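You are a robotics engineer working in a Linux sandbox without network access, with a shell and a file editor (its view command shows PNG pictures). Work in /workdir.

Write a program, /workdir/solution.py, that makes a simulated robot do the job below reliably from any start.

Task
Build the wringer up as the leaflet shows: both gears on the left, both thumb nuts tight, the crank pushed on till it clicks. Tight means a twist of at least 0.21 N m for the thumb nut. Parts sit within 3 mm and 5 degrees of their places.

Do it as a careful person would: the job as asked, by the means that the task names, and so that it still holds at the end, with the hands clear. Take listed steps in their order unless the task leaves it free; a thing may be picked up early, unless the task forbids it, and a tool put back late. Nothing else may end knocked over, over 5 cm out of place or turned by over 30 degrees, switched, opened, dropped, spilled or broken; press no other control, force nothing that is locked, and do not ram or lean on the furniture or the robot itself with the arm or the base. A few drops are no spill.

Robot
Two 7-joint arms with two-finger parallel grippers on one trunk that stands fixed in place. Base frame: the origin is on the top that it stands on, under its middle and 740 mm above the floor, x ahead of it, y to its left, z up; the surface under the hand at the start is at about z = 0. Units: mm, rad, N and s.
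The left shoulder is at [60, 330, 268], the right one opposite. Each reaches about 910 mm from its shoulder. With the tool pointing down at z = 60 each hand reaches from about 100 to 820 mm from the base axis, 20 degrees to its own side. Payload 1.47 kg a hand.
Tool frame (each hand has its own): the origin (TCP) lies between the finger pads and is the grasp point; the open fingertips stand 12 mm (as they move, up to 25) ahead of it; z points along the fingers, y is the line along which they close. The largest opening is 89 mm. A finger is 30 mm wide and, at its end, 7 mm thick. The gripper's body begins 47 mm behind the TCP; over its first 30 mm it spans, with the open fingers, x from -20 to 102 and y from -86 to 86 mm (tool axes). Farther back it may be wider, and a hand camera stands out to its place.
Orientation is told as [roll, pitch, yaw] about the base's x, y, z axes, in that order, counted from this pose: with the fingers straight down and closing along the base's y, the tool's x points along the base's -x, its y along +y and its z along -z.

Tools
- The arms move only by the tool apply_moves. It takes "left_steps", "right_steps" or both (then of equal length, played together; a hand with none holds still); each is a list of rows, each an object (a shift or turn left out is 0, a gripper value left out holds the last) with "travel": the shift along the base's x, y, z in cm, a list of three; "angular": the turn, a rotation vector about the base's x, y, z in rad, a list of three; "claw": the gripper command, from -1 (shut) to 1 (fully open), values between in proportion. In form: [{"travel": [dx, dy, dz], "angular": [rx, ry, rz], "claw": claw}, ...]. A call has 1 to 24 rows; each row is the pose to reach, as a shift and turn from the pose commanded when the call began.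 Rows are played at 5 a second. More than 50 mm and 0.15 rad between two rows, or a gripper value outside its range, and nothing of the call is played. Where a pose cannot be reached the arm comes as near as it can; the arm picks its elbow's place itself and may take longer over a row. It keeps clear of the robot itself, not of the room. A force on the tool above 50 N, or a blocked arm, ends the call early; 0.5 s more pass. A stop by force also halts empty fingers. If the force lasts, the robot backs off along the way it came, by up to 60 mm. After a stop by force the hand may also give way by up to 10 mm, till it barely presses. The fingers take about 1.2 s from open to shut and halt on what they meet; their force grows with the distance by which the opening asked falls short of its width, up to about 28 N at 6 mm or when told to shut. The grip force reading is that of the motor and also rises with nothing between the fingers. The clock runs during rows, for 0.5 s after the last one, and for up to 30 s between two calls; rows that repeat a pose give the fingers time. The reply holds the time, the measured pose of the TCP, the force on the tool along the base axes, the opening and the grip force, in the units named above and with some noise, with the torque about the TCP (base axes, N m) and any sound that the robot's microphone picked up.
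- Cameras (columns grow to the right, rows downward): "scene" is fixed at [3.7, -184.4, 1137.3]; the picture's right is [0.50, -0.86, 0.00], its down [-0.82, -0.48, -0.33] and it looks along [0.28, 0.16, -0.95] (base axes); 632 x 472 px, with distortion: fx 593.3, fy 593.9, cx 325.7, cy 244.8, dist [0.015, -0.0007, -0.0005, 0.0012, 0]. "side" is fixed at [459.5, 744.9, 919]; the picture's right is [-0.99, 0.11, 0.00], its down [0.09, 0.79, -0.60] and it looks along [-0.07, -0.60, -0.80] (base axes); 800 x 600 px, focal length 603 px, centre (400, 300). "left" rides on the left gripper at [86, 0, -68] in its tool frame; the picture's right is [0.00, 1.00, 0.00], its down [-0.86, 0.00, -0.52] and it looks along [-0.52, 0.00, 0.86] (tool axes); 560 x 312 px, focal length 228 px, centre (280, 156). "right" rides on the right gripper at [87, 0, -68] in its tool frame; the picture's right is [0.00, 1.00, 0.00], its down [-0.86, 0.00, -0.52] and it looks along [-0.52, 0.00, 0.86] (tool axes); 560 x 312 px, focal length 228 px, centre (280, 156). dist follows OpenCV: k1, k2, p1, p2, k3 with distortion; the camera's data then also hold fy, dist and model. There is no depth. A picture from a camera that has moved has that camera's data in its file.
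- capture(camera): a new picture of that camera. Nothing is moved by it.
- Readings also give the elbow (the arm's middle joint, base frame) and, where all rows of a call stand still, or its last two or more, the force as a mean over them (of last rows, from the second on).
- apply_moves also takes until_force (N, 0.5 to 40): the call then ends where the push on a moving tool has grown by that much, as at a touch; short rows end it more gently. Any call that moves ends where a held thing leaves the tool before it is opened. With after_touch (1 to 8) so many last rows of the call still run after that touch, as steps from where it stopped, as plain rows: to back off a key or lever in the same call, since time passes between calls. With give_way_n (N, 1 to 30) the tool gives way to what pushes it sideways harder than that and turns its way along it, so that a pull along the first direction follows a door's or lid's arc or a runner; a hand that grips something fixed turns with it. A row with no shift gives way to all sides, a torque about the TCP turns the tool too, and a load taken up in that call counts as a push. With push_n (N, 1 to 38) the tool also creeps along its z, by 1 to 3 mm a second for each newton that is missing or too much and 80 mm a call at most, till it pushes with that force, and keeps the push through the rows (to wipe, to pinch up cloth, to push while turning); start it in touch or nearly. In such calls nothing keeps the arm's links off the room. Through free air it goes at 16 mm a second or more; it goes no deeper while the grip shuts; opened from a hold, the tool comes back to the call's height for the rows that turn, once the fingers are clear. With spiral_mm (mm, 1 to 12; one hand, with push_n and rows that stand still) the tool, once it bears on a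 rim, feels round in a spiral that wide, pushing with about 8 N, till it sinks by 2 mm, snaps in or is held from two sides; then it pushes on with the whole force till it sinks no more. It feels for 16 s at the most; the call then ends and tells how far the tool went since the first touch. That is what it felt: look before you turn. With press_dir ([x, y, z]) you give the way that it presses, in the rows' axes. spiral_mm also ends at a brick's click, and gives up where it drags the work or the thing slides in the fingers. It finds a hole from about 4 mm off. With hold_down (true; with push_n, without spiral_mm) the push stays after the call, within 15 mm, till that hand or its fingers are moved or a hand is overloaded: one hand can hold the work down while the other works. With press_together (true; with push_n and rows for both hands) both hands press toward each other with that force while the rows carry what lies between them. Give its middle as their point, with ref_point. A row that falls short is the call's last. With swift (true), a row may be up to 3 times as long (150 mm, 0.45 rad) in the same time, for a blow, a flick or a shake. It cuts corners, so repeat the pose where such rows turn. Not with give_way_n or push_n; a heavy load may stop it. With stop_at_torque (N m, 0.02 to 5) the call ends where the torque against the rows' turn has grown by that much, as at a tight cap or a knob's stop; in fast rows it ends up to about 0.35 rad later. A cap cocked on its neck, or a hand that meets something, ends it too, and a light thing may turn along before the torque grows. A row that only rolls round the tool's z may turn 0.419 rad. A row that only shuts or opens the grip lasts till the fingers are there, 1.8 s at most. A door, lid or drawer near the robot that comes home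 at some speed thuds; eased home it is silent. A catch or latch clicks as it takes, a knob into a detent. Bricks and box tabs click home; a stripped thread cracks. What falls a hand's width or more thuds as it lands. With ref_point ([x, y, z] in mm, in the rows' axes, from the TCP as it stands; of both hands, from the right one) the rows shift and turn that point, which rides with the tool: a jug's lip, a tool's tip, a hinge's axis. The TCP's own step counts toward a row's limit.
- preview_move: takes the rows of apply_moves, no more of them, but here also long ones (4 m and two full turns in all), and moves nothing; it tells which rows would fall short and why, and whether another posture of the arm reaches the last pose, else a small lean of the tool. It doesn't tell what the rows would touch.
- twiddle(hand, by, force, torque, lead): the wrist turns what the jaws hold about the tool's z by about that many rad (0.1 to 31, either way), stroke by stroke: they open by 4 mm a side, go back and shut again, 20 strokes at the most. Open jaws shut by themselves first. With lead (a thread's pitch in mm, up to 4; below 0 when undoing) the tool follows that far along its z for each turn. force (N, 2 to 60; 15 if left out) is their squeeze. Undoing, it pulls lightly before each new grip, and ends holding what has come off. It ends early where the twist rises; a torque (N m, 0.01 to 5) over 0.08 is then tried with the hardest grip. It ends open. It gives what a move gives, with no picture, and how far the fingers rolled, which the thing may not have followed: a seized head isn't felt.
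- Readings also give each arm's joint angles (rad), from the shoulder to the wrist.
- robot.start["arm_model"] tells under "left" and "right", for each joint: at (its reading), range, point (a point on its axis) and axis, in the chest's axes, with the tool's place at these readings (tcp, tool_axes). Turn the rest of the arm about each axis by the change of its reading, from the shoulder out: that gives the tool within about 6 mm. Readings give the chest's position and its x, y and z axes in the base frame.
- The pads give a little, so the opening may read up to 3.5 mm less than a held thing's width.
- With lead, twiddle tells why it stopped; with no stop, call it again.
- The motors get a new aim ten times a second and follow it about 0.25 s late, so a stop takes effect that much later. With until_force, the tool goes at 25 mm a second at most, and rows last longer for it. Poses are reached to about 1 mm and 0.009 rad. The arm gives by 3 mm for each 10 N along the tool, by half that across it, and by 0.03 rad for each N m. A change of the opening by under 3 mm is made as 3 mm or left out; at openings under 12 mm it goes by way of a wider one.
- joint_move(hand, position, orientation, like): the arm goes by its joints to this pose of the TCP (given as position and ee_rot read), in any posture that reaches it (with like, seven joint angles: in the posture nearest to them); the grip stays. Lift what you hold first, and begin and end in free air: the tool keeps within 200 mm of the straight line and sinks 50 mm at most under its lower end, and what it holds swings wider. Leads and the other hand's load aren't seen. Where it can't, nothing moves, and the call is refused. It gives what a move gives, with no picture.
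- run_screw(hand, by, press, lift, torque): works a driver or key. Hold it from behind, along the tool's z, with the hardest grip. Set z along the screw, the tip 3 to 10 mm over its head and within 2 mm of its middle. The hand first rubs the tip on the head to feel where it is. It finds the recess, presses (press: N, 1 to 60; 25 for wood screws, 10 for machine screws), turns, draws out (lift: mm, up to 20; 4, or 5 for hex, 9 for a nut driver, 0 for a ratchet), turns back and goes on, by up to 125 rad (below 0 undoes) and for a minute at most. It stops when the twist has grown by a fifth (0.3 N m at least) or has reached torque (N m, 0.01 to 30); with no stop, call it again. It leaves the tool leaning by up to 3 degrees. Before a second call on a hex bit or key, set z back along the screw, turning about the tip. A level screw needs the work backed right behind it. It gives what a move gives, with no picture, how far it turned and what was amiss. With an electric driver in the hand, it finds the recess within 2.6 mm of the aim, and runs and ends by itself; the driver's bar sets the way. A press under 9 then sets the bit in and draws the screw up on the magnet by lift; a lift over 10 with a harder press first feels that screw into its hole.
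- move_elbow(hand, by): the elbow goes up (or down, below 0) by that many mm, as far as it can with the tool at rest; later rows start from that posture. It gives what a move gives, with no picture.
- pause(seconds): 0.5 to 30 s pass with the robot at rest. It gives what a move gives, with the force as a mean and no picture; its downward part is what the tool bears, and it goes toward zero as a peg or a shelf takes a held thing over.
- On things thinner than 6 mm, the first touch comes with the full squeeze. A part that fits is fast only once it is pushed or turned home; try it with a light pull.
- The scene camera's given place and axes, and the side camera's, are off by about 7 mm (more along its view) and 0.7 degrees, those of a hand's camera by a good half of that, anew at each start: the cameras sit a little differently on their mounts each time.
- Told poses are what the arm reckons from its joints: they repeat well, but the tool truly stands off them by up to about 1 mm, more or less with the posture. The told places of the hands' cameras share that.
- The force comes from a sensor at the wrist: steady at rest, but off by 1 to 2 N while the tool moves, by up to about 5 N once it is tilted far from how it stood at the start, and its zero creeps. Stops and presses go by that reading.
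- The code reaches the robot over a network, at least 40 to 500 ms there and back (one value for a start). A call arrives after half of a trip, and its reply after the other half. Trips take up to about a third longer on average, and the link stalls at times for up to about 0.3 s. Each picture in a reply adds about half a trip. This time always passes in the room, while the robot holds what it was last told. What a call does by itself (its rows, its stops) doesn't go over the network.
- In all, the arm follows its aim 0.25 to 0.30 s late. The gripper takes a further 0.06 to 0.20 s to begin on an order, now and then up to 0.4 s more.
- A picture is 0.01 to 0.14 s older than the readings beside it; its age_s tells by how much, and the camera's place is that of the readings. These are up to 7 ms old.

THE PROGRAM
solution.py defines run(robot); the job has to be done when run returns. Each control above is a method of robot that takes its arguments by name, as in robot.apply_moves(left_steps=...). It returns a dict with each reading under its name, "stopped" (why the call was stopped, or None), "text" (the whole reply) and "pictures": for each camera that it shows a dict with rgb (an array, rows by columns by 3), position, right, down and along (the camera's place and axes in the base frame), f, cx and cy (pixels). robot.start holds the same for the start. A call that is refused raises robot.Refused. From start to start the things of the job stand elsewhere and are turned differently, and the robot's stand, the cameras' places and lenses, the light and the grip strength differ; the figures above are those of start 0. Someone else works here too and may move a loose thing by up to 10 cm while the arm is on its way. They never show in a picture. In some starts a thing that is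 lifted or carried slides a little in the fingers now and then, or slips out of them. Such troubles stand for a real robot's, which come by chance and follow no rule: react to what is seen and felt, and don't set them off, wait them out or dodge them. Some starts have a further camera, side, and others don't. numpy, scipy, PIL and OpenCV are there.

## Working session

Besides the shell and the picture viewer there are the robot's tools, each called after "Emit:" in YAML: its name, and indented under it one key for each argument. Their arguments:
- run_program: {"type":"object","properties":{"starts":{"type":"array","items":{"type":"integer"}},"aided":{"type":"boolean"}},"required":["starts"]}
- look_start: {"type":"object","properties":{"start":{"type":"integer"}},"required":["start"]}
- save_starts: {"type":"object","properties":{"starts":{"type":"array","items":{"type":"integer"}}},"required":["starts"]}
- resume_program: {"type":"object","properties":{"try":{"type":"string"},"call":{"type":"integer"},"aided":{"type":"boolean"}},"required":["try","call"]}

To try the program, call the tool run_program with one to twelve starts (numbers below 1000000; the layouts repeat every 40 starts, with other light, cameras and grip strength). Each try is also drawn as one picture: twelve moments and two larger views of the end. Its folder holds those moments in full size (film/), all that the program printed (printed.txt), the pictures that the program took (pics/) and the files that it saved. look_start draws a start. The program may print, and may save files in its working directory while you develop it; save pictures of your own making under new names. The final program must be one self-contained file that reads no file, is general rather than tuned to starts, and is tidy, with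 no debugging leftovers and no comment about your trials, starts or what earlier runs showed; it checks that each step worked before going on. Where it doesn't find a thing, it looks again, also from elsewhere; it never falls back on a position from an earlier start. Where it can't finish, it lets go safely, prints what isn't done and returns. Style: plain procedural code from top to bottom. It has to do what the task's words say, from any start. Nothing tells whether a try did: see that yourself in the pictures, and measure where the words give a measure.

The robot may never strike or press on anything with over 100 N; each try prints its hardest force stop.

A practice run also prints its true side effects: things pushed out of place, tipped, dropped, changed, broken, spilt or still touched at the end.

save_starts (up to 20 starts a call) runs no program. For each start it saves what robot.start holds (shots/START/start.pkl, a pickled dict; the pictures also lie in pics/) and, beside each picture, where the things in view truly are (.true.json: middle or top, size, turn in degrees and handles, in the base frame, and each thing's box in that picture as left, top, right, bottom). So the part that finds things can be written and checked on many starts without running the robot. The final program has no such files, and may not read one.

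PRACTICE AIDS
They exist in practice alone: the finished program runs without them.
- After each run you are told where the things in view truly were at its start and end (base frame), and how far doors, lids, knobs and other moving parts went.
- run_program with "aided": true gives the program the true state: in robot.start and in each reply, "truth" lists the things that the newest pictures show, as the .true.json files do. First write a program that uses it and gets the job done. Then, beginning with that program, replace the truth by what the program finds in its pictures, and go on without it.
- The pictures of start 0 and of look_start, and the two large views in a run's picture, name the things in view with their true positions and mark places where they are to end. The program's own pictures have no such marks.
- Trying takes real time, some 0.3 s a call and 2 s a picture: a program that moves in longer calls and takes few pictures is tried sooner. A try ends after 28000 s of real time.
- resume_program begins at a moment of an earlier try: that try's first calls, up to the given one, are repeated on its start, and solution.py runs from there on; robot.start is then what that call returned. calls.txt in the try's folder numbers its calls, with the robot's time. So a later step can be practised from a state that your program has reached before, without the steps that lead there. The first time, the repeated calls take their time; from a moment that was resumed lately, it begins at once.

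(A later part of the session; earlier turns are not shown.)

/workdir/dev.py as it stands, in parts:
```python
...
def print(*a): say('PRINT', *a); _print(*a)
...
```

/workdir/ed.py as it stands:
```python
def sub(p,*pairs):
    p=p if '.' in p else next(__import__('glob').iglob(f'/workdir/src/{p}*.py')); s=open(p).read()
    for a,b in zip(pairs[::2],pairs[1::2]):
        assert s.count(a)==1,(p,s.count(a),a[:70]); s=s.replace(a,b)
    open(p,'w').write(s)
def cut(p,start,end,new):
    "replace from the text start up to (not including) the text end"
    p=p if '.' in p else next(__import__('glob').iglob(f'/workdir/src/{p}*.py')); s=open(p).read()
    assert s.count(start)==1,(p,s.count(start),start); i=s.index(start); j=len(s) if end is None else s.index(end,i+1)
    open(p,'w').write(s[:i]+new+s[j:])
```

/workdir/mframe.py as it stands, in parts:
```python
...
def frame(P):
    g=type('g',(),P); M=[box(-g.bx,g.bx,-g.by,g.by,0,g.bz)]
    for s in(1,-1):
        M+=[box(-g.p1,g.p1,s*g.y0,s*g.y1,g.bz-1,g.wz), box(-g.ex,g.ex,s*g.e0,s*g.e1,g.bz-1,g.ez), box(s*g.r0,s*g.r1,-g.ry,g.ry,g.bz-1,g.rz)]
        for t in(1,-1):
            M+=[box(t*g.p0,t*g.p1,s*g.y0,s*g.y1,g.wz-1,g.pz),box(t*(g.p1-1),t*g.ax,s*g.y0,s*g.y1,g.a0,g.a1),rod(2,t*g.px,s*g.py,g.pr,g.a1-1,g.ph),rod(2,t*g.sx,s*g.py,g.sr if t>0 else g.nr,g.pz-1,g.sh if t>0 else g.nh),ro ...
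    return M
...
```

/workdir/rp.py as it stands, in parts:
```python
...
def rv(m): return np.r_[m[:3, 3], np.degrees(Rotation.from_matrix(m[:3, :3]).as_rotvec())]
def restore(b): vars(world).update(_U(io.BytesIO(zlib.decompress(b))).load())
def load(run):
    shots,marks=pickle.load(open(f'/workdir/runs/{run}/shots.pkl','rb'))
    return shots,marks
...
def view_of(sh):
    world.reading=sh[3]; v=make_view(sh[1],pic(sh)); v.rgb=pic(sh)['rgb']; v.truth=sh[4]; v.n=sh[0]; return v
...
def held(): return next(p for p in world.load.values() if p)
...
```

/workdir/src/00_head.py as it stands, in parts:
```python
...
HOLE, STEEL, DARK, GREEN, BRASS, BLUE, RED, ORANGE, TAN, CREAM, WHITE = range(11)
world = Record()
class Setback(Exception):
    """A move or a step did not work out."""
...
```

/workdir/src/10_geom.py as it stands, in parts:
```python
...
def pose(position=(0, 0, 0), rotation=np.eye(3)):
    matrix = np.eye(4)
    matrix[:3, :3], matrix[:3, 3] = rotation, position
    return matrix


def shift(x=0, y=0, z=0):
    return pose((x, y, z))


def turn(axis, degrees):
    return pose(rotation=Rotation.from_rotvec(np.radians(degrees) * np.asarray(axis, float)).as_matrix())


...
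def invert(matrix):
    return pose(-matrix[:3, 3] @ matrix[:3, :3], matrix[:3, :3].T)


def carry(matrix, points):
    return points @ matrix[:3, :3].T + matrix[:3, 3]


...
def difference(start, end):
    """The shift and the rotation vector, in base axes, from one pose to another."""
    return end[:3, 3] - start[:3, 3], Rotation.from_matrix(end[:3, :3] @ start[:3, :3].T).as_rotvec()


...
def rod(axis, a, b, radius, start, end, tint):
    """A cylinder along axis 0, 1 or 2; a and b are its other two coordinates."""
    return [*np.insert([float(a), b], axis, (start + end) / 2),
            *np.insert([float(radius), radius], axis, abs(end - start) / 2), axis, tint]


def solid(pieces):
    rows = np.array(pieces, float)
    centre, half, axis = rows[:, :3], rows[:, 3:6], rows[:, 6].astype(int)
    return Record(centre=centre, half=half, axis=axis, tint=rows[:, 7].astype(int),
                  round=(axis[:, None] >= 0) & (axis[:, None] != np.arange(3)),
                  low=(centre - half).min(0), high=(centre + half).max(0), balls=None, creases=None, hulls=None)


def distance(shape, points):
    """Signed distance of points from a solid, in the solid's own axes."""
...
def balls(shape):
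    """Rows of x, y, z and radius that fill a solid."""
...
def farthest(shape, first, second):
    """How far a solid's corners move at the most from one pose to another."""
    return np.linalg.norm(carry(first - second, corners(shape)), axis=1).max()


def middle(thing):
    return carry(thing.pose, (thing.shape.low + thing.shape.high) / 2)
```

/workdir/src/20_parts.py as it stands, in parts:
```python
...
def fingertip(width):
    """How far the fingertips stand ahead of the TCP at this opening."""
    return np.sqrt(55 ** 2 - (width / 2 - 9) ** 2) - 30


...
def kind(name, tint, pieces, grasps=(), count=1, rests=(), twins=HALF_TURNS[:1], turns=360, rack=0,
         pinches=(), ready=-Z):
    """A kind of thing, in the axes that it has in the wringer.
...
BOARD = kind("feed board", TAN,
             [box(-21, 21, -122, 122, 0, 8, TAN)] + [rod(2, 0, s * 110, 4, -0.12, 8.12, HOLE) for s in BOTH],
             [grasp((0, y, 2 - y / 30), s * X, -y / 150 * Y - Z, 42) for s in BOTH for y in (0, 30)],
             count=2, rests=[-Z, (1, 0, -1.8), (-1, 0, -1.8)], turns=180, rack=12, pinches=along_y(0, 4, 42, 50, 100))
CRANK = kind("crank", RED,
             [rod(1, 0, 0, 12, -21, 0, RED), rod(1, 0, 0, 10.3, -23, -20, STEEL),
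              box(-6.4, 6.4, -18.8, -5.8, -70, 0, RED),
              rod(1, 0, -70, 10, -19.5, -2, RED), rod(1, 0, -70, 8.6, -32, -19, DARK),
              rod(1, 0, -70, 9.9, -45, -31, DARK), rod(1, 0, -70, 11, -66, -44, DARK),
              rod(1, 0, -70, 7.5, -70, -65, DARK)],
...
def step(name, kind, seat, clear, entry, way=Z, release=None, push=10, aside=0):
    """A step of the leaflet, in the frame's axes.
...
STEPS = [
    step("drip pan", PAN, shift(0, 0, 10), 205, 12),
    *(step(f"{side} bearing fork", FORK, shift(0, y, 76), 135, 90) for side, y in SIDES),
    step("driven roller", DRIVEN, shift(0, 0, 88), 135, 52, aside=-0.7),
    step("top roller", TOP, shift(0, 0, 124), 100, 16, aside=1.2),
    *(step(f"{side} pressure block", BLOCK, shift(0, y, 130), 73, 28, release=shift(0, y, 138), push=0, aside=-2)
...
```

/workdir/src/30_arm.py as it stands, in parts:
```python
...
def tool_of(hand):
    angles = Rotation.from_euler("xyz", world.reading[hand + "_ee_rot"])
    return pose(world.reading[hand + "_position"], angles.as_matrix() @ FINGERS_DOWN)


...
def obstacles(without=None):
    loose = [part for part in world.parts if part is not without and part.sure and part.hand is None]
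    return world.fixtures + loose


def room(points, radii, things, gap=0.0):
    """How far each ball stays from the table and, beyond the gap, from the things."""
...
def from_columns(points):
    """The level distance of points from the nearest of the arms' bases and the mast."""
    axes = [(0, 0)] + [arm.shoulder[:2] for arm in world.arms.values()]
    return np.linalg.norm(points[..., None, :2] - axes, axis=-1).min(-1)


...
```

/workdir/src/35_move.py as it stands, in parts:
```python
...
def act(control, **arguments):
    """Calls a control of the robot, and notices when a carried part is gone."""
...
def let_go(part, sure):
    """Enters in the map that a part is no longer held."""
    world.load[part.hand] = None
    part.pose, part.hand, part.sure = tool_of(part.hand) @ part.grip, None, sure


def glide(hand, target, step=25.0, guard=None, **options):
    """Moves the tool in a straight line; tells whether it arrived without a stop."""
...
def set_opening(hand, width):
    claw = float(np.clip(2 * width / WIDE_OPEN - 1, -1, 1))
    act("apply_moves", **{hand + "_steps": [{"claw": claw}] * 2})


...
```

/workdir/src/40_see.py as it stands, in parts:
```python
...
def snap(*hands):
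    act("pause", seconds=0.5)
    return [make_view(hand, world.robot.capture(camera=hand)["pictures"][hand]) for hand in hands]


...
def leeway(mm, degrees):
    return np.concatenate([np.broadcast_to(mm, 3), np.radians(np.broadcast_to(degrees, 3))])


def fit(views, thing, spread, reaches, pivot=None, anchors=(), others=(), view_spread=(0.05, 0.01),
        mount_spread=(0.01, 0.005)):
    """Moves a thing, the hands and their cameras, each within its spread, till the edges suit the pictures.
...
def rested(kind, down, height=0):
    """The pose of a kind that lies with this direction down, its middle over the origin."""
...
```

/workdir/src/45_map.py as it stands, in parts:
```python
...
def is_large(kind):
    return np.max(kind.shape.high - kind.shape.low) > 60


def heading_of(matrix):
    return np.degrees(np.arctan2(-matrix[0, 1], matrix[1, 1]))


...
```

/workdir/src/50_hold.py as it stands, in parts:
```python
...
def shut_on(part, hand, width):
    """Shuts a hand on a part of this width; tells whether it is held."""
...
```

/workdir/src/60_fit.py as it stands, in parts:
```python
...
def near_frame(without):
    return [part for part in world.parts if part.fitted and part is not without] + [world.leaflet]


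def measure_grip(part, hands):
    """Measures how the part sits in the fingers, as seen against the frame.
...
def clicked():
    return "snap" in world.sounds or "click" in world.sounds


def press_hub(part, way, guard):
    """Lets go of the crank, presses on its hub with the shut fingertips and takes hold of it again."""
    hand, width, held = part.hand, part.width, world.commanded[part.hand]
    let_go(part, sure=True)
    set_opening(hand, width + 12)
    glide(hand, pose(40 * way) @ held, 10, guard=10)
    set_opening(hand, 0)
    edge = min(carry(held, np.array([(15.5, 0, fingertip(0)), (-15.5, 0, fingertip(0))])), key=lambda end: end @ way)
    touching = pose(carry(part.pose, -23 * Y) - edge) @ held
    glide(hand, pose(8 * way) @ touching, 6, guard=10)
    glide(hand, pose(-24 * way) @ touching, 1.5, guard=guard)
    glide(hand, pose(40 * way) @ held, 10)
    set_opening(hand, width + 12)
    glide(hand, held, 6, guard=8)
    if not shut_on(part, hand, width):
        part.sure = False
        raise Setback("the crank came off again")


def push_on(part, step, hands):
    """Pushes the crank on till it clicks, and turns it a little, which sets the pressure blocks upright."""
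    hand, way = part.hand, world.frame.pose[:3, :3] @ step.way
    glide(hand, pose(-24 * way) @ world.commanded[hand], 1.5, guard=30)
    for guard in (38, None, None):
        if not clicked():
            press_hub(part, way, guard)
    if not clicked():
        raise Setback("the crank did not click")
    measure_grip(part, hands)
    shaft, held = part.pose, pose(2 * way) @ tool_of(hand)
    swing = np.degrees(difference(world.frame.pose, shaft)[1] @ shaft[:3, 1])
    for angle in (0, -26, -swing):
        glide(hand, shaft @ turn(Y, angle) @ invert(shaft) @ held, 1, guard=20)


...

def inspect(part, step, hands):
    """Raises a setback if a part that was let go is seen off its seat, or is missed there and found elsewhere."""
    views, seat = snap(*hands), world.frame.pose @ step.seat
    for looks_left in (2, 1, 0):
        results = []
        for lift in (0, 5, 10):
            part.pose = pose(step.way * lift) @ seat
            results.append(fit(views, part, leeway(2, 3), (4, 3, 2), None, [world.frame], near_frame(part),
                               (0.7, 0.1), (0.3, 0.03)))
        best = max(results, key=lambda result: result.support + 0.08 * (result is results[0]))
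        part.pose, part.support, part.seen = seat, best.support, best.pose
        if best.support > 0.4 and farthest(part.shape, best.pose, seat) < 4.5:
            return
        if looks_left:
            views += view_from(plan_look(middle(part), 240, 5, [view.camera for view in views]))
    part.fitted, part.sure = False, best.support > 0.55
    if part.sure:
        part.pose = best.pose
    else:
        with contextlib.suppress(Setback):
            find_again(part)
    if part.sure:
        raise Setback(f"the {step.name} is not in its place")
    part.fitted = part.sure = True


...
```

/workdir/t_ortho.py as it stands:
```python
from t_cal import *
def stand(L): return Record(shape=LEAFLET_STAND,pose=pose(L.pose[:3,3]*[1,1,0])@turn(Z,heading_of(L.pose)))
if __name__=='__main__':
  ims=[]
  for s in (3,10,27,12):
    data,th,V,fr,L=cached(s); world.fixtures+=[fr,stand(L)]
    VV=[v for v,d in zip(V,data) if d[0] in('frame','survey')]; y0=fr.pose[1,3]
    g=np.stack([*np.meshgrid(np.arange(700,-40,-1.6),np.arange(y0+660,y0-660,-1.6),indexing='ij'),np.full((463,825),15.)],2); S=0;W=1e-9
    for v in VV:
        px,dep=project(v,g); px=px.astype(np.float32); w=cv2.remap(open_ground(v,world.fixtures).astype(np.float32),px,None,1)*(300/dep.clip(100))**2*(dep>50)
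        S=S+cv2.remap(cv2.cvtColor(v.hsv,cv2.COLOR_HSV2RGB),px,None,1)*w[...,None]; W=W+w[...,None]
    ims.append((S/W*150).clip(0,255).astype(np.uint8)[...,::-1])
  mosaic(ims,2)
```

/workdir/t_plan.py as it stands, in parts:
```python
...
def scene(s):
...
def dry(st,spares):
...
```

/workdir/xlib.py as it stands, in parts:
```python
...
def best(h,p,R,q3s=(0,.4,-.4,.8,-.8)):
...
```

```bash
cd /workdir; cat t_plan.py lib.py ed.py; grep -h "left the tool" -B2 runs/*/log.txt | sed -e 's/  */ /g' | grep -v "^--" | cut -c1-170
```

```text
from t_ortho import *
def scene(s):
    st=start(s); wake_up(Record(start=st)); th=truth(s)
    for f in glob.glob(f'runs/008_start{s}/data.pkl'): th=pickle.load(open(f,'rb'))[2]
    lf=next(t for t in th if t['name']=='leaflet'); dr=next(t for t in th if t['name']=='driven roller')
    x,y=round(dr['centre'][0]+90,-1),round(dr['centre'][1]-311,-1)
    world.frame=Record(shape=FRAME.shape,pose=shift(x,y)); world.leaflet=Record(shape=LEAFLET_STAND,pose=true_pose(lf))
    world.fixtures+=[world.frame,world.leaflet]; world.unknown=[Record(shape=solid([box(220,1200,y+q*WORK_SPAN,y+q*2000,0,270,DARK) for q in (1,)]),pose=np.eye(4))]
    c=map_cells(0); world.table=(c[...,0]<700)&(c[...,1]>y-490)
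    world.parts=[new_part(k) for k in KINDS for _ in range(k.count)]
    for t in th:
        if t['name'] in NAMES:
            p=true_pose(t)
            if t['name']=='feed board' and t.get('tilt',0)>15: p=pose(t['centre'])@turn(Y,-t['tilt'])@shift(z=-4)
            claim(new_part(NAMES[t['name']],p))
def deg(pl): return f'{np.degrees(np.arccos(min(-pl.path[0][2,2],1))):.0f}'
def dry(st,spares):
    "the planning of fetch without the robot"
    offers=[(h,hold,pl) for h in HANDS for hold in st.kind.grasps if (pl:=fittings(h,hold,st))]
    if not offers: return spares[0],f'NOOFFER({st.name})'
    o=''; t1=time.time()
    for left in (3,2,1,0):
        ch=[(*pr,p) for p in spares if (pr:=plan_transfer(p,p.pose,offers))]; best=min(ch,key=lambda c:c[0],default=None)
        if left and not is_handy(best,offers):
            pr,p=next(((pr,p) for p in spares if (pr:=plan_relay(p,offers))),(None,None))
            if pr:
                o+=f'R{pr[0].hand[0]}[{pr[0].cost:.1f} g{min(column_gap(np.array(pr[0].path)).min(),99):.0f}]{deg(pr[0])}/{deg(pr[1])}>'; p.pose=pr[1].lie; continue
        if best is None: return spares[0],o+f'FAIL({st.name})'
        g=column_gap(np.array(best[1].path)).min()
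        return best[3],o+f'{best[1].hand[0]}{best[0]:.1f}'+(f'(g{g:.0f})' if g<18 else '')+(f':{time.time()-t1:.0f}s' if time.time()-t1>8 else '')
if __name__=='__main__':
  for s in map(int,sys.argv[1:]):
    try: scene(s)
    except StopIteration: continue
    out=[]; t0=time.time()
    for st in STEPS:
        spares=[p for p in world.parts if p.kind is st.kind and not p.fitted and p.sure]
        if not spares: out.append('?'); continue
        p,o=dry(st,spares); out.append(o)
        p.fitted=True; p.pose=world.frame.pose@st.seat
    print(s,world.frame.pose[:2,3],' '.join(out),round(time.time()-t0),flush=True)
# loads the source modules into one namespace for offline work
import glob,pickle,json,sys,os,time
import numpy as np
np.set_printoptions(suppress=True,precision=2,linewidth=200)
for _f in sorted(glob.glob('/workdir/src/[0-9]*.py')): exec(compile(open(_f).read(),_f,'exec'))
NAMES={k.name:k for k in KINDS}; NAMES['crank handle']=CRANK
def truth(s):
    th={}
    for f in glob.glob(f'/workdir/shots/{s}/pics/*.true.json'):
        for t in json.load(open(f))['things']: th[(t['name'],tuple(t['centre']))]=t
    return list(th.values())
def start(s): return pickle.load(open(f'/workdir/shots/{s}/start.pkl','rb'))
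def true_pose(t):
    n=t['name']; c=np.array(t['centre']); a=t['yaw']
    if n=='leaflet': return pose([*c[:2],0])@turn(Z,a+90)@shift(-96.5)
    k=NAMES[n]
    if k in(DRIVEN,TOP): return pose(c)@turn(Z,a+180)@shift(0,4.5 if k is DRIVEN else -4)
    if k is CRANK: return pose(c)@turn(Z,a)@shift(-35,35)@turn(Y,-90)
    return pose([*c[:2],t['foot_top_z'][0]])@turn(Z,a+90)
def sub(p,*pairs):
    p=p if '.' in p else next(__import__('glob').iglob(f'/workdir/src/{p}*.py')); s=open(p).read()
    for a,b in zip(pairs[::2],pairs[1::2]):
        assert s.count(a)==1,(p,s.count(a),a[:70]); s=s.replace(a,b)
    open(p,'w').write(s)
def cut(p,start,end,new):
    "replace from the text start up to (not including) the text end"
    p=p if '.' in p else next(__import__('glob').iglob(f'/workdir/src/{p}*.py')); s=open(p).read()
    assert s.count(start)==1,(p,s.count(start),start); i=s.index(start); j=len(s) if end is None else s.index(end,i+1)
    open(p,'w').write(s[:i]+new+s[j:])
[522 1103] do_step ok cpu 9.2
[522 1103] ===== right thumb nut
[532 1122] apply_moves right [333.0, -681.7, 49.3] [-0.7, -0.1, 0.4] 0.0 | stopped in row 1 (right hand): the held thing left the tool; the commanded pose is now the meas
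[592 1395] preview every row is in reach
[593 1395] PRINT near feed board: no clear way for the right arm
[595 1397] joint_move right [420.6, -474.1, 477.5] [-1.8, -1.4, 0.3] 17.6 | heard: thud / stopped (right hand): the held thing left the tool; the commanded pose is now th
[908 2345] plan_relay True cpu 0.9
[919 2368] pick_up crank left sup 0.70 moved [ 0.2 -0.7 0.5] width 24.0 cost 0.6 lean 20 cpu 1.2
[922 2375] joint_move left [393.6, 288.4, 114.7] [-0.3, 1.0, 0.3] 0.0 | heard: thud / stopped (left hand): the held thing left the tool; the commanded pose is now the mea
[953 2437] put_down crank at [431.2 234.5 26.9] cpu 2.5
[953 2437] plan_relay True cpu 0.7
[963 2457] apply_moves left [410.0, 257.3, 89.1] [0.0, -1.2, -0.4] 0.0 | stopped in row 4 (left hand): the held thing left the tool; the commanded pose is now the measure
[527 1291] do_step ok cpu 13.1
[527 1291] ===== right thumb nut
[537 1307] apply_moves right [279.8, -577.3, 98.9] [-1.8, -0.1, 0.1] 0.0 | stopped in row 5 (right hand): the held thing left the tool; the commanded pose is now the meas
[584 1451] ===== near feed board
[595 1472] pick_up feed board left sup 0.99 moved [-0.1 -0.9 0.3] width 42.0 cost 0.2 lean 1 cpu 0.7
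[598 1482] joint_move left [248.2, -248.5, 181.5] [0.4, -0.3, 1.3] 6.3 | stopped (left hand): the held thing left the tool; the commanded pose is now the measured one
[637 1506] examine 0.99 [-0. 1.1 -0. ] cpu 0.0
[642 1515] pick_up feed board left sup 0.99 moved [ 0.5 -0.6 0.3] width 42.0 cost 0.2 lean 0 cpu 0.3
[643 1515] joint_move left [423.2, 404.6, 207.5] [-1.0, 0.3, -0.4] 12.0 | stopped (left hand): the held thing left the tool; the commanded pose is now the measured one
[709 1636] examine 0.99 [-0.2 -1. -0.3] cpu 0.0
[714 1645] pick_up feed board right sup 0.99 moved [ 0. 0.2 -0.6] width 41.2 cost 0.2 lean 0 cpu 7.2
[715 1645] joint_move right [324.0, 323.4, 112.9] [0.8, 0.6, -0.1] 0.0 | stopped (right hand): the held thing left the tool; the commanded pose is now the measured one
[443 840] ===== right spring
[450 851] examine 0.94 [ 0.1 -0.1 0.1] cpu 0.0
[455 857] apply_moves right [421.3, -448.2, 120.5] [-1.0, -0.1, -0.1] 0.0 | heard: thud / stopped in row 5 (right hand): the held thing left the tool; the commanded pose 
[548 999] ===== left thumb nut
[556 1012] examine 0.79 [-0.2 0. -0.2] cpu 0.0
[560 1018] apply_moves right [334.4, -680.9, 46.3] [-1.0, -0.2, -0.2] 0.0 | stopped in row 3 (right hand): the held thing left the tool; the commanded pose is now the mea
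[720 1648] examine 0.76 [ 0.1 0.3 -0.1] cpu 0.0
[725 1657] pick_up crank left sup 0.76 moved [-0.8 0.5 -0.9] width 23.5 cost 1.6 lean 20 cpu 1.0
[726 1657] joint_move left [653.4, 135.3, 190.0] [-0.5, -1.4, 1.8] 0.0 | heard: thud / stopped (left hand): the held thing left the tool; the commanded pose is now the me
[781 1769] examine 0.79 [ 1.2 -0.3 -0.3] cpu 0.0
[786 1777] pick_up crank right sup 0.79 moved [-0.3 0.2 -0.4] width 23.9 cost 1.1 lean 29 cpu 0.4
[787 1777] joint_move right [334.5, 142.6, 212.0] [-0.9, 0.5, 0.6] 0.0 | heard: thud, thud / stopped (right hand): the held thing left the tool; the commanded pose is now
```

```bash
cd /workdir; cat > x1.py <<'E'
from rp import *
for s,n in ((0,795),(8,865),(16,782),(27,916),(30,920),(34,811)):
    shots,marks=load(f'015_start{s}')
    m=[m for m in marks if m[0]=='measure_grip' and m[1]<=n][-1]; restore(m[2]); part=held(); seat=world.frame.pose@STEPS[-1].seat
    for ns in ((m[1]+2,m[1]+3),(n-1,n)):
        views=[view_of(x) for x in shots if x[0] in ns]
        t=[t for v in views for t in v.truth if t['name'].startswith('crank')][0]; d=[t for v in views for t in v.truth if t['name'].startswith('driven')][0]
        o=[]
        for sp in (leeway((0.5,3,0.5),(0.3,4,0.3)),leeway((1,3,1),(1,4,1))):
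            r=fit(views,Record(shape=part.shape,pose=seat@shift(y=1)),sp,(4,3,2),seat,[world.frame],near_frame(part),(0.7,0.1),(0.3,0.03))
            o.append(f'{rv(invert(seat)@r.pose).round(1)} {r.support:.2f} d{r.doubt[1]:.1f}/{np.degrees(r.doubt[4]):.1f}')
        f=np.round(world.frame.pose[:3,3],-1)
        print(s,ns,*o,'truth',t['centre']-f,d['centre']-f, 'frame',(world.frame.pose[:3,3]-f).round(1))
E
python3 x1.py
```

```text
0 (788, 789) [ 0.3  1.9  0.1 -0.1 -0.9  0.1] 0.57 d0.2/0.4 [ 0.7  1.2  1.4  0.5 -0.4  0.1] 0.49 d0.3/0.5 truth [   1. -159.   54.] [ 0. -2. 88.] frame [ 0.   0.8 -0.4]
0 (794, 795) [ 0.6  2.1  0.3 -0.3 -0.2  0.1] 0.52 d0.3/0.3 [0.8 1.4 1.2 0.1 0.7 0.8] 0.55 d0.3/0.5 truth [   1. -159.   54.] [ 1. -2. 88.] frame [ 0.   0.8 -0.4]
8 (858, 859) [ 0.8  1.3  0.1 -0.1 -0.7  0. ] 0.44 d0.3/0.3 [ 1.   1.2  0.2 -0.6 -0.5  0.1] 0.50 d0.4/0.5 truth [   1. -159.   54.] [ 0. -2. 88.] frame [-0.2  0.7 -0.4]
8 (864, 865) [ 0.2 -1.  -0.2 -0.1  2.6 -0.1] 0.45 d0.3/0.4 [ 0.3 -0.9 -1.  -1.1  3.6  0.3] 0.45 d0.3/0.4 truth [  -2. -162.   54.] [ 0. -5. 88.] frame [-0.2  0.7 -0.4]
16 (775, 776) [ 0.7  2.3 -0.1 -0.1  0.1 -0.1] 0.48 d0.2/0.3 [ 1.2  2.4 -0.3 -0.3  0.5 -0.7] 0.49 d0.2/0.3 truth [   1. -159.   54.] [ 0. -2. 88.] frame [ 1.2 -0.4  0.4]
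16 (781, 782) [ 0.9  2.5 -0.6 -0.   0.5  0.1] 0.60 d0.2/0.2 [ 1.2  2.8 -1.3 -0.5  0.7 -0. ] 0.59 d0.2/0.2 truth [   2. -159.   54.] [ 1. -2. 88.] frame [ 1.2 -0.4  0.4]
27 (909, 910) [ 0.1  1.8 -0.2 -0.3  0.  -0.1] 0.58 d0.2/0.2 [ 0.2  2.  -0.7 -1.  -0.3 -0.8] 0.56 d0.2/0.3 truth [   0. -159.   54.] [ 0. -2. 88.] frame [-0.3  0.3  0.4]
27 (915, 916) [-0.2 -0.  -0.3 -0.2  0.1 -0.1] 0.60 d0.2/0.3 [ 0.1 -0.  -0.5 -0.9 -0.8 -1.6] 0.61 d0.2/0.3 truth [   0. -161.   54.] [ 0. -4. 88.] frame [-0.3  0.3  0.4]
30 (913, 914) [ 0.5  2.  -0.1 -0.1 -0.5 -0.1] 0.60 d0.3/0.4 [ 1.6  2.1  0.  -0.4 -0.4 -1.2] 0.68 d0.3/0.4 truth [   1. -159.   54.] [ 1. -2. 88.] frame [ 0.4  0.9 -0.1]
30 (919, 920) [ 0.4  2.   0.  -0.  -0.5 -0.1] 0.64 d0.3/0.3 [ 1.3  1.7  0.4 -0.1 -0.7 -1.4] 0.69 d0.3/0.4 truth [   1. -159.   54.] [ 1. -2. 88.] frame [ 0.4  0.9 -0.1]
34 (804, 805) [ 0.5  2.   0.3 -0.1  0.   0.2] 0.62 d0.2/0.3 [0.5 1.5 0.8 0.5 0.8 1.4] 0.64 d0.2/0.4 truth [   1. -159.   54.] [ 0. -2. 88.] frame [-0.4  0.3  0.1]
34 (810, 811) [ 0.5  1.6  0.2  0.1 -0.3  0.1] 0.60 d0.2/0.3 [0.2 1.5 0.6 0.5 0.5 1.7] 0.63 d0.2/0.4 truth [   1. -159.   54.] [ 1. -2. 88.] frame [-0.4  0.3  0.1]
```

```bash
cd /workdir; sed -n 540,546p runs/015_start34/calls.txt; cat > solution.py <<'E'
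import numpy as np
def run(robot):
    def show(tag, r):
        c = robot.capture(camera='left')
        print(tag, r['left_position'], r['left_ee_rot'], 'M', r['left_moment'], 'F', r['left_ft_force'], 'w', r['left_gripper_width'], r['left_grasp_force'],
              [l for l in r['text'].split('\n') if l.startswith(('fingers', 'strokes', 'stopped', 'heard'))],
              [(t['centre'], t['yaw']) for t in c.get('truth') or [] if 'nut' in t['name'] and t['centre'][2] > 100])
    show('start', robot.pause(seconds=1))
    show('shut', robot.apply_moves(left_steps=[{'claw': -1}] * 3))
    for k in range(8):
        robot.apply_moves(left_steps=[{'angular': [0, 0, -0.02]}, {'angular': [0, 0, -0.04]}])
        show(f'turn {k}', robot.pause(seconds=0.5))
    show('open', robot.apply_moves(left_steps=[{'claw': -0.1}] * 3))
    show('back', robot.apply_moves(left_steps=[{'angular': [0, 0, 0.08 * k]} for k in range(1, 5)]))
    for kw in (dict(torque=0.3), dict(torque=0.3), dict(torque=0.25), dict(torque=0.3, force=40), dict(torque=0.4), dict(torque=0.25)):
        show(str(kw), robot.twiddle(hand='left', by=2.0, lead=1.25, **kw))
E
```

```text
540 973.8 s apply_moves
541 974.9 s apply_moves
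542 1040.9 s twiddle
543 1104.7 s twiddle
544 1150.6 s twiddle
545 1168.9 s twiddle
546 1170.2 s apply_moves
```

Emit:
resume_program:
  try: "015_start34"
  call: 544
  aided: true

```text
start 34: the program ran to its end; ended at 1279 s after 44 calls; force stops 0; side effects: none; picture: runs/016_start34/film.png
truly, at the start (base frame, mm): drip pan middle [434.0, -217.0, 10.0], turned 93.0 degrees; bearing fork middle [499.0, 19.0, 25.0], turned -132.0 degrees; bearing fork middle [248.0, -292.0, 25.0], turned 117.0 degrees; driven roller middle [249.0, 361.0, 30.0], turned -180.0 degrees; top roller middle [323.0, 369.0, 30.0], turned -180.0 degrees; pressure block middle [332.0, -208.0, 11.0], turned -15.0 degrees; pressure block middle [170.0, -187.0, 11.0], turned 156.0 degrees; pressure spring middle [241.0, -114.0, 9.0], turned -122.0 degrees; pressure spring middle [593.0, -207.0, 9.0], turned -121.0 degrees; top bar middle [530.0, -285.0, 17.0], turned -90.0 degrees; feed board middle [402.0, 378.0, 16.0], turned -91.0 degrees; feed board middle [479.0, 383.0, 16.0], turned -88.0 degrees; thumb nut middle [79.0, -215.0, 7.0], turned -36.0 degrees; thumb nut middle [122.0, -399.0, 7.0], turned -15.0 degrees; crank handle middle [600.0, 405.0, 12.0], turned -17.0 degrees; leaflet middle [640.0, 92.0, 133.0], turned -90.0 degrees
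truly, at the end (base frame, mm): drip pan middle [340.0, 51.0, 20.0], turned 90.0 degrees; bearing fork middle [340.0, 160.0, 101.0], turned -90.0 degrees; bearing fork middle [340.0, -60.0, 101.0], turned 90.0 degrees; driven roller middle [340.0, 44.0, 88.0], turned 180.0 degrees; top roller middle [341.0, 54.0, 124.0], turned 0.0 degrees; pressure block middle [339.0, 160.0, 141.0], turned 90.0 degrees; pressure block middle [340.0, -60.0, 141.0], turned 90.0 degrees; pressure spring middle [338.0, -60.0, 150.0], turned -30.0 degrees; pressure spring middle [338.0, 160.0, 150.0], turned -120.0 degrees; top bar middle [340.0, 51.0, 166.0], turned -90.0 degrees; feed board middle [402.0, 378.0, 16.0], turned -91.0 degrees; feed board middle [479.0, 383.0, 16.0], turned -88.0 degrees; thumb nut middle [360.0, 160.0, 178.0], turned 169.0 degrees; thumb nut middle [122.0, -399.0, 7.0], turned -15.0 degrees; crank handle middle [600.0, 405.0, 12.0], turned -17.0 degrees; leaflet middle [640.0, 92.0, 133.0], turned -90.0 degrees
4] [-0.009, 0.0, 1.576] M [-0.05, 0.02, 0.22] F [-0.2, 0.2, 0.7] w 27.5 28.2 [] [([360.0, 160.0, 178.0], 170.0)]
turn 3 [359.9, 160.9, 202.4] [-0.007, 0.0, 1.539] M [0.02, 0.07, 0.32] F [0.2, -0.1, 0.8] w 27.5 27.9 [] [([360.0, 160.0, 178.0], 170.0)]
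turn 4 [360.0, 161.0, 202.4] [-0.007, 0.0, 1.496] M [0.01, -0.04, 0.23] F [0.4, 0.0, 0.7] w 27.5 28.1 [] [([360.0, 160.0, 178.0], 170.0)]
turn 5 [360.1, 161.1, 202.5] [-0.007, 0.0, 1.454] M [-0.01, -0.05, 0.16] F [0.0, 0.3, 0.4] w 28.0 28.4 [] [([360.0, 160.0, 178.0], 170.0)]
turn 6 [360.1, 160.7, 202.5] [-0.009, 0.0, 1.414] M [0.0, 0.12, 0.18] F [0.0, 0.2, 1.1] w 28.0 27.9 [] [([360.0, 160.0, 178.0], 170.0)]
turn 7 [360.1, 160.8, 202.5] [-0.009, 0.0, 1.377] M [0.02, 0.1, 0.21] F [0.0, -0.1, 0.9] w 28.0 27.9 [] [([360.0, 160.0, 178.0], 170.0)]
open [360.1, 160.8, 202.4] [-0.009, 0.0, 1.368] M [0.01, 0.02, 0.0] F [0.0, -0.1, 0.4] w 40.0 0.0 [] [([360.0, 160.0, 178.0], 170.0)]
back [360.0, 160.8, 202.4] [-0.007, 0.0, 1.69] M [0.04, 0.06, 0.0] F [0.2, -0.3, 0.6] w 40.0 0.1 [] [([360.0, 160.0, 178.0], 170.0)]
{'torque': 0.3} [359.9, 160.9, 202.2] [-0.007, 0.002, 1.658] M [0.02, 0.04, 0.0] F [0.1, -0.1, 0.6] w 40.5 0.1 ['fingers rolled: 0.0', 'strokes: 2', 'stopped: the twist at the wrist rose to the torque asked for'] [([360.0, 160.0, 178.0], 170.0)]
{'torque': 0.3} [360.0, 160.8, 202.0] [-0.007, 0.002, 1.658] M [0.03, 0.05, 0.01] F [0.2, -0.2, 0.6] w 41.2 0.1 ['fingers rolled: 0.0', 'strokes: 2', 'stopped: the twist at the wrist rose to the torque asked for'] [([360.0, 160.0, 178.0], 170.0)]
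{'torque': 0.25} [360.1, 160.7, 201.8] [-0.006, 0.004, 1.667] M [0.02, 0.05, 0.01] F [0.2, -0.2, 0.5] w 41.2 0.0 ['fingers rolled: 0.0', 'strokes: 2', 'stopped: the twist at the wrist rose to the torque asked for'] [([360.0, 160.0, 178.0], 170.0)]
{'torque': 0.3, 'force': 40} [360.6, 160.0, 201.3] [-0.004, -0.007, -0.333] M [0.04, 0.02, 0.02] F [0.0, -0.3, 0.5] w 40.8 0.2 ['fingers rolled: 2.007', 'strokes: 3'] [([360.0, 160.0, 178.0], 170.0)]
{'torque': 0.4} [360.0, 160.1, 200.9] [-0.004, 0.0, 0.4] M [0.02, 0.02, 0.01] F [0.0, -0.2, 0.5] w 42.0 0.0 ['fingers rolled: 1.257', 'strokes: 4', 'stopped: the twist at the wrist rose to the torque asked for'] [([360.0, 160.0, 178.0], 169.0)]
{'torque': 0.25} [360.0, 160.1, 200.7] [-0.004, 0.0, 0.393] M [0.04, 0.03, 0.01] F [0.1, -0.2, 0.6] w 41.2 0.1 ['fingers rolled: 0.0', 'strokes: 2', 'stopped: the twist at the wrist rose to the torque asked for'] [([360.0, 160.0, 178.0], 169.0)]
```

```bash
cd /workdir; cut -c1-220 runs/016_start34/printed.txt
```

```text
start [359.8, 160.5, 202.5] [-0.008, 0.0, 1.689] M [0.01, 0.04, 0.0] F [0.1, -0.1, 0.6] w 42.0 0.1 [] [([360.0, 160.0, 178.0], 171.0)]
shut [359.8, 160.5, 202.4] [-0.009, 0.0, 1.691] M [-0.04, 0.07, 0.0] F [-0.1, 0.1, 1.0] w 26.8 27.7 [] [([360.0, 160.0, 178.0], 171.0)]
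turn 0 [359.8, 160.7, 202.4] [-0.009, 0.0, 1.66] M [0.02, 0.05, 0.3] F [0.1, 0.4, 0.7] w 27.2 27.7 [] [([360.0, 160.0, 178.0], 171.0)]
turn 1 [359.8, 160.8, 202.4] [-0.009, 0.0, 1.619] M [0.03, 0.12, 0.37] F [0.0, -0.3, 1.0] w 27.2 27.9 [] [([360.0, 160.0, 178.0], 171.0)]
turn 2 [359.9, 160.8, 202.4] [-0.009, 0.0, 1.576] M [-0.05, 0.02, 0.22] F [-0.2, 0.2, 0.7] w 27.5 28.2 [] [([360.0, 160.0, 178.0], 170.0)]
turn 3 [359.9, 160.9, 202.4] [-0.007, 0.0, 1.539] M [0.02, 0.07, 0.32] F [0.2, -0.1, 0.8] w 27.5 27.9 [] [([360.0, 160.0, 178.0], 170.0)]
turn 4 [360.0, 161.0, 202.4] [-0.007, 0.0, 1.496] M [0.01, -0.04, 0.23] F [0.4, 0.0, 0.7] w 27.5 28.1 [] [([360.0, 160.0, 178.0], 170.0)]
turn 5 [360.1, 161.1, 202.5] [-0.007, 0.0, 1.454] M [-0.01, -0.05, 0.16] F [0.0, 0.3, 0.4] w 28.0 28.4 [] [([360.0, 160.0, 178.0], 170.0)]
turn 6 [360.1, 160.7, 202.5] [-0.009, 0.0, 1.414] M [0.0, 0.12, 0.18] F [0.0, 0.2, 1.1] w 28.0 27.9 [] [([360.0, 160.0, 178.0], 170.0)]
turn 7 [360.1, 160.8, 202.5] [-0.009, 0.0, 1.377] M [0.02, 0.1, 0.21] F [0.0, -0.1, 0.9] w 28.0 27.9 [] [([360.0, 160.0, 178.0], 170.0)]
open [360.1, 160.8, 202.4] [-0.009, 0.0, 1.368] M [0.01, 0.02, 0.0] F [0.0, -0.1, 0.4] w 40.0 0.0 [] [([360.0, 160.0, 178.0], 170.0)]
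back [360.0, 160.8, 202.4] [-0.007, 0.0, 1.69] M [0.04, 0.06, 0.0] F [0.2, -0.3, 0.6] w 40.0 0.1 [] [([360.0, 160.0, 178.0], 170.0)]
{'torque': 0.3} [359.9, 160.9, 202.2] [-0.007, 0.002, 1.658] M [0.02, 0.04, 0.0] F [0.1, -0.1, 0.6] w 40.5 0.1 ['fingers rolled: 0.0', 'strokes: 2', 'stopped: the twist at the wrist rose to the torque asked for'] [([360.
{'torque': 0.3} [360.0, 160.8, 202.0] [-0.007, 0.002, 1.658] M [0.03, 0.05, 0.01] F [0.2, -0.2, 0.6] w 41.2 0.1 ['fingers rolled: 0.0', 'strokes: 2', 'stopped: the twist at the wrist rose to the torque asked for'] [([360
{'torque': 0.25} [360.1, 160.7, 201.8] [-0.006, 0.004, 1.667] M [0.02, 0.05, 0.01] F [0.2, -0.2, 0.5] w 41.2 0.0 ['fingers rolled: 0.0', 'strokes: 2', 'stopped: the twist at the wrist rose to the torque asked for'] [([36
{'torque': 0.3, 'force': 40} [360.6, 160.0, 201.3] [-0.004, -0.007, -0.333] M [0.04, 0.02, 0.02] F [0.0, -0.3, 0.5] w 40.8 0.2 ['fingers rolled: 2.007', 'strokes: 3'] [([360.0, 160.0, 178.0], 170.0)]
{'torque': 0.4} [360.0, 160.1, 200.9] [-0.004, 0.0, 0.4] M [0.02, 0.02, 0.01] F [0.0, -0.2, 0.5] w 42.0 0.0 ['fingers rolled: 1.257', 'strokes: 4', 'stopped: the twist at the wrist rose to the torque asked for'] [([360.0
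{'torque': 0.25} [360.0, 160.1, 200.7] [-0.004, 0.0, 0.393] M [0.04, 0.03, 0.01] F [0.1, -0.2, 0.6] w 41.2 0.1 ['fingers rolled: 0.0', 'strokes: 2', 'stopped: the twist at the wrist rose to the torque asked for'] [([360.
```

```bash
cd /workdir; cat > e.py <<'E'
from ed import *
cut('60','def press_hub','def inspect','''def shove(hand, travel, guard):
    """Pushes against a thing, and then eases off where the hand stands."""
    target = pose(travel) @ world.commanded[hand]
    glide(hand, target, 1.5, guard=guard)
    if not world.reading["stopped"]:
        world.commanded[hand] = target
        glide(hand, tool_of(hand))
    world.commanded[hand] = tool_of(hand)


def press_hub(part, way, guard):
    """Lets go of the crank, presses on its hub with the shut fingertips and takes hold of it again."""
    hand, width, held = part.hand, part.width, world.commanded[part.hand]
    let_go(part, sure=True)
    set_opening(hand, width + 12)
    glide(hand, pose(40 * way) @ held, 10, guard=10)
    set_opening(hand, 0)
    edge = min(carry(held, np.array([(15.5, 0, fingertip(0)), (-15.5, 0, fingertip(0))])), key=lambda end: end @ way)
    touching = pose(carry(part.pose, -23 * Y) - edge) @ held
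    glide(hand, pose(8 * way) @ touching, 6, guard=10)
    shove(hand, -32 * way, guard)
    glide(hand, pose(40 * way) @ held, 10)
    set_opening(hand, width + 12)
    glide(hand, held, 6, guard=8)
    if not shut_on(part, hand, width):
        part.sure = False
        raise Setback("the crank came off again")


def push_on(part, step, hands):
    """Pushes the crank on till it clicks."""
    way = world.frame.pose[:3, :3] @ step.way
    shove(part.hand, -24 * way, 30)
    for guard in (38, None, None):
        if not clicked():
            measure_grip(part, hands)
            press_hub(part, way, guard)
    if not clicked():
        raise Setback("the crank did not click")


def try_crank(part, step, hands):
    """Turns the crank a little and back, which sets the pressure blocks upright, and draws it to its place."""
    hand, seat = part.hand, world.frame.pose @ step.seat
    held = world.commanded[hand]
    for angle in (-26, 0):
        glide(hand, seat @ turn(Y, angle) @ invert(seat) @ held, 1, guard=20)
    for _ in range(3):
        seen = fit(snap(*hands), Record(shape=part.shape, pose=seat @ shift(y=1)), leeway((0.5, 3, 0.5), (0.3, 4, 0.3)),
                   (4, 3, 2), seat, [world.frame], near_frame(part), (0.7, 0.1), (0.3, 0.03))
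        travel, spin = difference(np.eye(4), invert(seat) @ seen.pose)
        inward, swing = np.clip(travel[1], 0, 3), np.degrees(spin[1])
        if inward < 0.8 and abs(swing) < 1.3:
            return
        glide(hand, seat @ shift(y=-inward) @ turn(Y, -swing) @ invert(seat) @ world.commanded[hand], 1, guard=10)


def tighten(hand):
    """Runs a nut down its stud; tells whether it took the torque. One that binds at once is backed off first."""
    top = tool_of(hand)[2, 3]
    for index, torque in enumerate((0.3, 0.3, 0.3, 0.3, 0.3, 0.26, 0.26, 0.23)):
        stopped = act("twiddle", hand=hand, by=20.0, lead=1.25, torque=torque)["stopped"] or ""
        if "twist" in stopped and index:
            return True
        if "twist" in stopped:
            act("twiddle", hand=hand, by=-3.0, lead=-1.25)
        if "nothing" in stopped or top - tool_of(hand)[2, 3] > 17:
            break
    return False


''')
sub('60','''        push_on(part, step, hands)
    let_go''','''        push_on(part, step, hands)
        try_crank(part, step, hands)
    let_go''',
'farthest(part.shape, best.pose, seat) < 4.5:','farthest(part.shape, best.pose, seat) < (9 if part.kind is CRANK else 4.5):')
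E
python3 e.py; grep -n "def act" -A22 src/35_move.py | head -5; sed -n 1,12p t_ortho.py; sed -n 1,40p x6.py
```

```text
3:def act(control, **arguments):
4-    """Calls a control of the robot, and notices when a carried part is gone."""
5-    try:
6-        world.reading = getattr(world.robot, control)(**arguments)
7-    except world.robot.Refused as reason:
from t_cal import *
def stand(L): return Record(shape=LEAFLET_STAND,pose=pose(L.pose[:3,3]*[1,1,0])@turn(Z,heading_of(L.pose)))
if __name__=='__main__':
  ims=[]
  for s in (3,10,27,12):
    data,th,V,fr,L=cached(s); world.fixtures+=[fr,stand(L)]
    VV=[v for v,d in zip(V,data) if d[0] in('frame','survey')]; y0=fr.pose[1,3]
    g=np.stack([*np.meshgrid(np.arange(700,-40,-1.6),np.arange(y0+660,y0-660,-1.6),indexing='ij'),np.full((463,825),15.)],2); S=0;W=1e-9
    for v in VV:
        px,dep=project(v,g); px=px.astype(np.float32); w=cv2.remap(open_ground(v,world.fixtures).astype(np.float32),px,None,1)*(300/dep.clip(100))**2*(dep>50)
        S=S+cv2.remap(cv2.cvtColor(v.hsv,cv2.COLOR_HSV2RGB),px,None,1)*w[...,None]; W=W+w[...,None]
    ims.append((S/W*150).clip(0,255).astype(np.uint8)[...,::-1])


import os, pickle, time
def run(robot):
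    wake_up(robot); s = int(os.getcwd().split('start')[-1]); rng = np.random.default_rng(s)
    world.frame = Record(shape=FRAME.shape, pose=shift(290, 100))
    world.fixtures += [world.frame, Record(shape=LEAFLET_STAND, pose=shift(505, 157))]
    for h in HANDS: park(h)
    hand = 'left' if s in (9, 13, 20) else 'right'; out = []; t0 = time.time()
    while time.time() - t0 < 500:
        if hand == 'left':
            b = rng.uniform(-50, 110); r = rng.uniform(190, 230); lean = rng.uniform(0, 55) * (rng.random() < .7); ld = b + rng.uniform(-70, 70); z = rng.uniform(70, 90)
        else:
            b = rng.uniform(-100, 100); r = rng.uniform(200, 300); lean = rng.uniform(0, 70) * (rng.random() < .8); ld = b + rng.uniform(-70, 70); z = rng.choice([65, 70, 100, 150])
        out_dir = turn(Z, b)[:3, 0]
        tool = pose([60, -330, z] + r * out_dir) @ turn(turn(Z, ld)[:3, 1], lean) @ turn(Z, rng.uniform(0, 360)) @ pose(rotation=FINGERS_DOWN)
        w = rng.choice([30, 40, 89]) if rng.random() < .5 else opening_of(hand)
        plan = posture(hand, [shift(z=25) @ tool, tool], hand_balls(w), obstacles(), 10)
        if not plan: continue
        try:
            if abs(w - opening_of(hand)) > 3: set_opening(hand, w)
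            go(plan)
            glide(hand, pose(-170 * out_dir) @ tool, 12)
        except Setback as e:
            continue
        rd = world.reading
        out.append((hand, joints_of('left'), joints_of('right'), opening_of(hand), tool_of(hand), [l for l in rd['text'].split('\n') if 'reach' in l or 'stopped' in l]))
        try: glide(hand, pose(60 * out_dir + 30 * Z) @ tool_of(hand), 25)
        except Setback: pass
    pickle.dump(out, open('bound.pkl', 'wb'))
```

```bash
cd /workdir; cat > t_drop.py <<'E'
from t_plan import *
EXTRA={'drip pan':[Z],'top bar':[X],'feed board':[X]}
def dropped(p,rng):
    k=p.kind; m=middle(p); goal=middle(world.frame)
    rests=list(k.rests if k is not BOARD else k.rests[:1])
    for _ in range(200):
        sh=rng.choice([0,0,rng.uniform(0,.3),rng.uniform(0,1)]); c=m+(goal-m)*sh+rng.normal(size=3)*rng.choice([25,60,100])
        i=rng.integers(len(rests)); lie=shift(*c[:2])@turn(Z,rng.uniform(0,360) if not is_large(k) or k is CRANK else heading_of(p.pose)+rng.normal()*40)@rested(k,rests[i])
        b=balls(k.shape); pts=carry(shift(z=.6)@lie,b[:,:3])
        bases=[Record(shape=solid([rod(2,0,0,72,0,200,DARK)]),pose=shift(60,y)) for y in (330,-330)]
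        if c[0]<690 and c[0]>0 and c[1]>world.frame.pose[1,3]-480 and c[1]<world.frame.pose[1,3]+540 and room(pts,b[:,3],obstacles(p)+world.racks+bases).min()>0: return lie,i
    return None,None
if __name__=='__main__':
  rng=np.random.default_rng(int(sys.argv[1])); 
  for s in map(int,sys.argv[2:]):
    try: scene(s)
    except StopIteration: continue
    for j,st in enumerate(STEPS):
        spares=[p for p in world.parts if p.kind is st.kind and not p.fitted and p.sure]
        if not spares: continue
        p=spares[0]; lie,i=dropped(p,rng)
        if lie is not None:
            p.pose=lie; m=middle(p); t=time.time(); b=balls(p.shape); g=room(carry(lie,b[:,:3])+[0,0,0],b[:,3]*0,[],0).min()
            near=min(np.min(distance(o.shape,carry(invert(o.pose),carry(lie,b[:,:3])))-b[:,3]) for o in obstacles(p)+world.racks)
            _,o=dry(st,[p]); print(s,j,p.kind.name.split()[-1],'rest',i,m[:2].round(),f'near {near:.0f} col {from_columns(m):.0f}',o,flush=True)
            if 'FAIL' in o: pickle.dump((s,j,lie),open(f'v/fail_{s}_{j}_{sys.argv[1]}.pkl','wb'))
        p.fitted=True; p.pose=world.frame.pose@st.seat
E
ls shots | tr '\n' ' '; (timeout 560 python3 t_drop.py 1 0 3 8 10 12 13 16 20 > o1.txt 2>&1 &) ; timeout 560 python3 t_drop.py 2 27 30 34 35 38 9 21 1 > o2.txt 2>&1; cat o1.txt o2.txt | wc -l; grep -h -e FAIL -e Error o1.txt o2.txt
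```

```text
0 1 10 11 12 13 14 15 16 17 18 19 2 20 21 22 23 24 25 26 27 28 29 3 30 31 32 33 34 35 36 37 38 39 4 5 6 7 8 9 222
0 5 block rest 2 [127.  15.] near 48 col 128 FAIL(left pressure block)
0 7 spring rest 1 [246. -27.] near 25 col 247 FAIL(left spring)
0 10 nut rest 1 [ 117. -172.] near 108 col 168 FAIL(left thumb nut)
0 11 nut rest 1 [ 153. -293.] near 239 col 100 FAIL(right thumb nut)
3 6 block rest 3 [ 400. -204.] near 26 col 363 FAIL(right pressure block)
3 8 spring rest 1 [ 225. -276.] near 42 col 174 FAIL(right spring)
3 10 nut rest 1 [ 289. -304.] near 64 col 230 FAIL(left thumb nut)
8 5 block rest 4 [ 259. -626.] near 25 col 356 FAIL(left pressure block)
8 8 spring rest 1 [ 492. -289.] near 45 col 434 FAIL(right spring)
8 10 nut rest 1 [ 251. -617.] near 80 col 345 FAIL(left thumb nut)
8 11 nut rest 1 [ 359. -674.] near 124 col 456 FAIL(right thumb nut)
10 5 block rest 2 [ 304. -330.] near 44 col 244 FAIL(left pressure block)
10 6 block rest 4 [ 275. -355.] near 64 col 217 FAIL(right pressure block)
10 10 nut rest 1 [ 285. -270.] near 87 col 233 FAIL(left thumb nut)
10 11 nut rest 1 [ 416. -497.] near 74 col 393 FAIL(right thumb nut)
12 2 fork rest 3 [428. -84.] near 9 col 436 FAIL(right bearing fork)
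12 5 block rest 4 [ 263. -174.] near 85 col 256 FAIL(left pressure block)
12 6 block rest 1 [ 192. -382.] near 85 col 142 FAIL(right pressure block)
12 8 spring rest 1 [492. -49.] near 38 col 495 FAIL(right spring)
12 11 nut rest 1 [ 230. -188.] near 110 col 221 FAIL(right thumb nut)
13 5 block rest 4 [ 205. -105.] near 20 col 230 FAIL(left pressure block)
13 6 block rest 2 [221. -42.] near 2 col 225 FAIL(right pressure block)
13 10 nut rest 1 [ 117. -185.] near 153 col 156 FAIL(left thumb nut)
16 5 block rest 3 [ 139. -404.] near 55 col 108 FAIL(left pressure block)
16 7 spring rest 1 [ 313. -226.] near 103 col 274 FAIL(left spring)
16 11 nut rest 1 [ 210. -397.] near 273 col 164 FAIL(right thumb nut)
27 5 block rest 2 [  33. -136.] near 63 col 140 FAIL(left pressure block)
27 6 block rest 4 [ 316. -101.] near 53 col 332 FAIL(right pressure block)
27 8 spring rest 1 [   6. -211.] near 142 col 131 FAIL(right spring)
27 10 nut rest 1 [ 334. -197.] near 69 col 305 FAIL(left thumb nut)
27 11 nut rest 1 [ 248. -159.] near 124 col 254 FAIL(right thumb nut)
30 1 fork rest 3 [123.  15.] near 20 col 123 FAIL(left bearing fork)
30 5 block rest 4 [109. -61.] near 44 col 125 FAIL(left pressure block)
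30 6 block rest 4 [ 422. -255.] near 13 col 370 FAIL(right pressure block)
30 7 spring rest 1 [ 260. -266.] near 36 col 210 FAIL(left spring)
30 8 spring rest 1 [278. -44.] near 9 col 282 FAIL(right spring)
34 5 block rest 4 [ 348. -156.] near 67 col 337 FAIL(left pressure block)
34 6 block rest 4 [266. -84.] near 7 col 279 FAIL(right pressure block)
34 7 spring rest 1 [208. -69.] near 62 col 219 FAIL(left spring)
35 5 block rest 1 [332. -46.] near 5 col 335 FAIL(left pressure block)
35 6 block rest 2 [ 383. -346.] near 59 col 323 FAIL(right pressure block)
35 8 spring rest 1 [155. 110.] near 64 col 190 FAIL(right spring)
38 5 block rest 3 [ 476. -696.] near 10 col 554 FAIL(left pressure block)
38 7 spring rest 1 [ 324. -527.] near 44 col 329 FAIL(left spring)
38 8 spring rest 1 [ 163. -385.] near 107 col 117 FAIL(right spring)
38 10 nut rest 1 [ 268. -551.] near 64 col 303 FAIL(left thumb nut)
38 11 nut rest 1 [ 232. -823.] near 256 col 522 FAIL(right thumb nut)
9 2 fork rest 3 [207.  24.] near 4 col 209 FAIL(right bearing fork)
9 7 spring rest 1 [350. -73.] near 38 col 358 FAIL(left spring)
21 6 block rest 1 [ 369. -203.] near 18 col 334 FAIL(right pressure block)
21 8 spring rest 1 [ 134. -203.] near 139 col 147 FAIL(right spring)
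1 5 block rest 3 [222.  76.] near 38 col 235 FAIL(left pressure block)
1 6 block rest 4 [  56. -146.] near 81 col 156 FAIL(right pressure block)
1 8 spring rest 1 [260.  50.] near 10 col 265 FAIL(right spring)
1 11 nut rest 1 [ 254. -217.] near 130 col 225 FAIL(right thumb nut)
```

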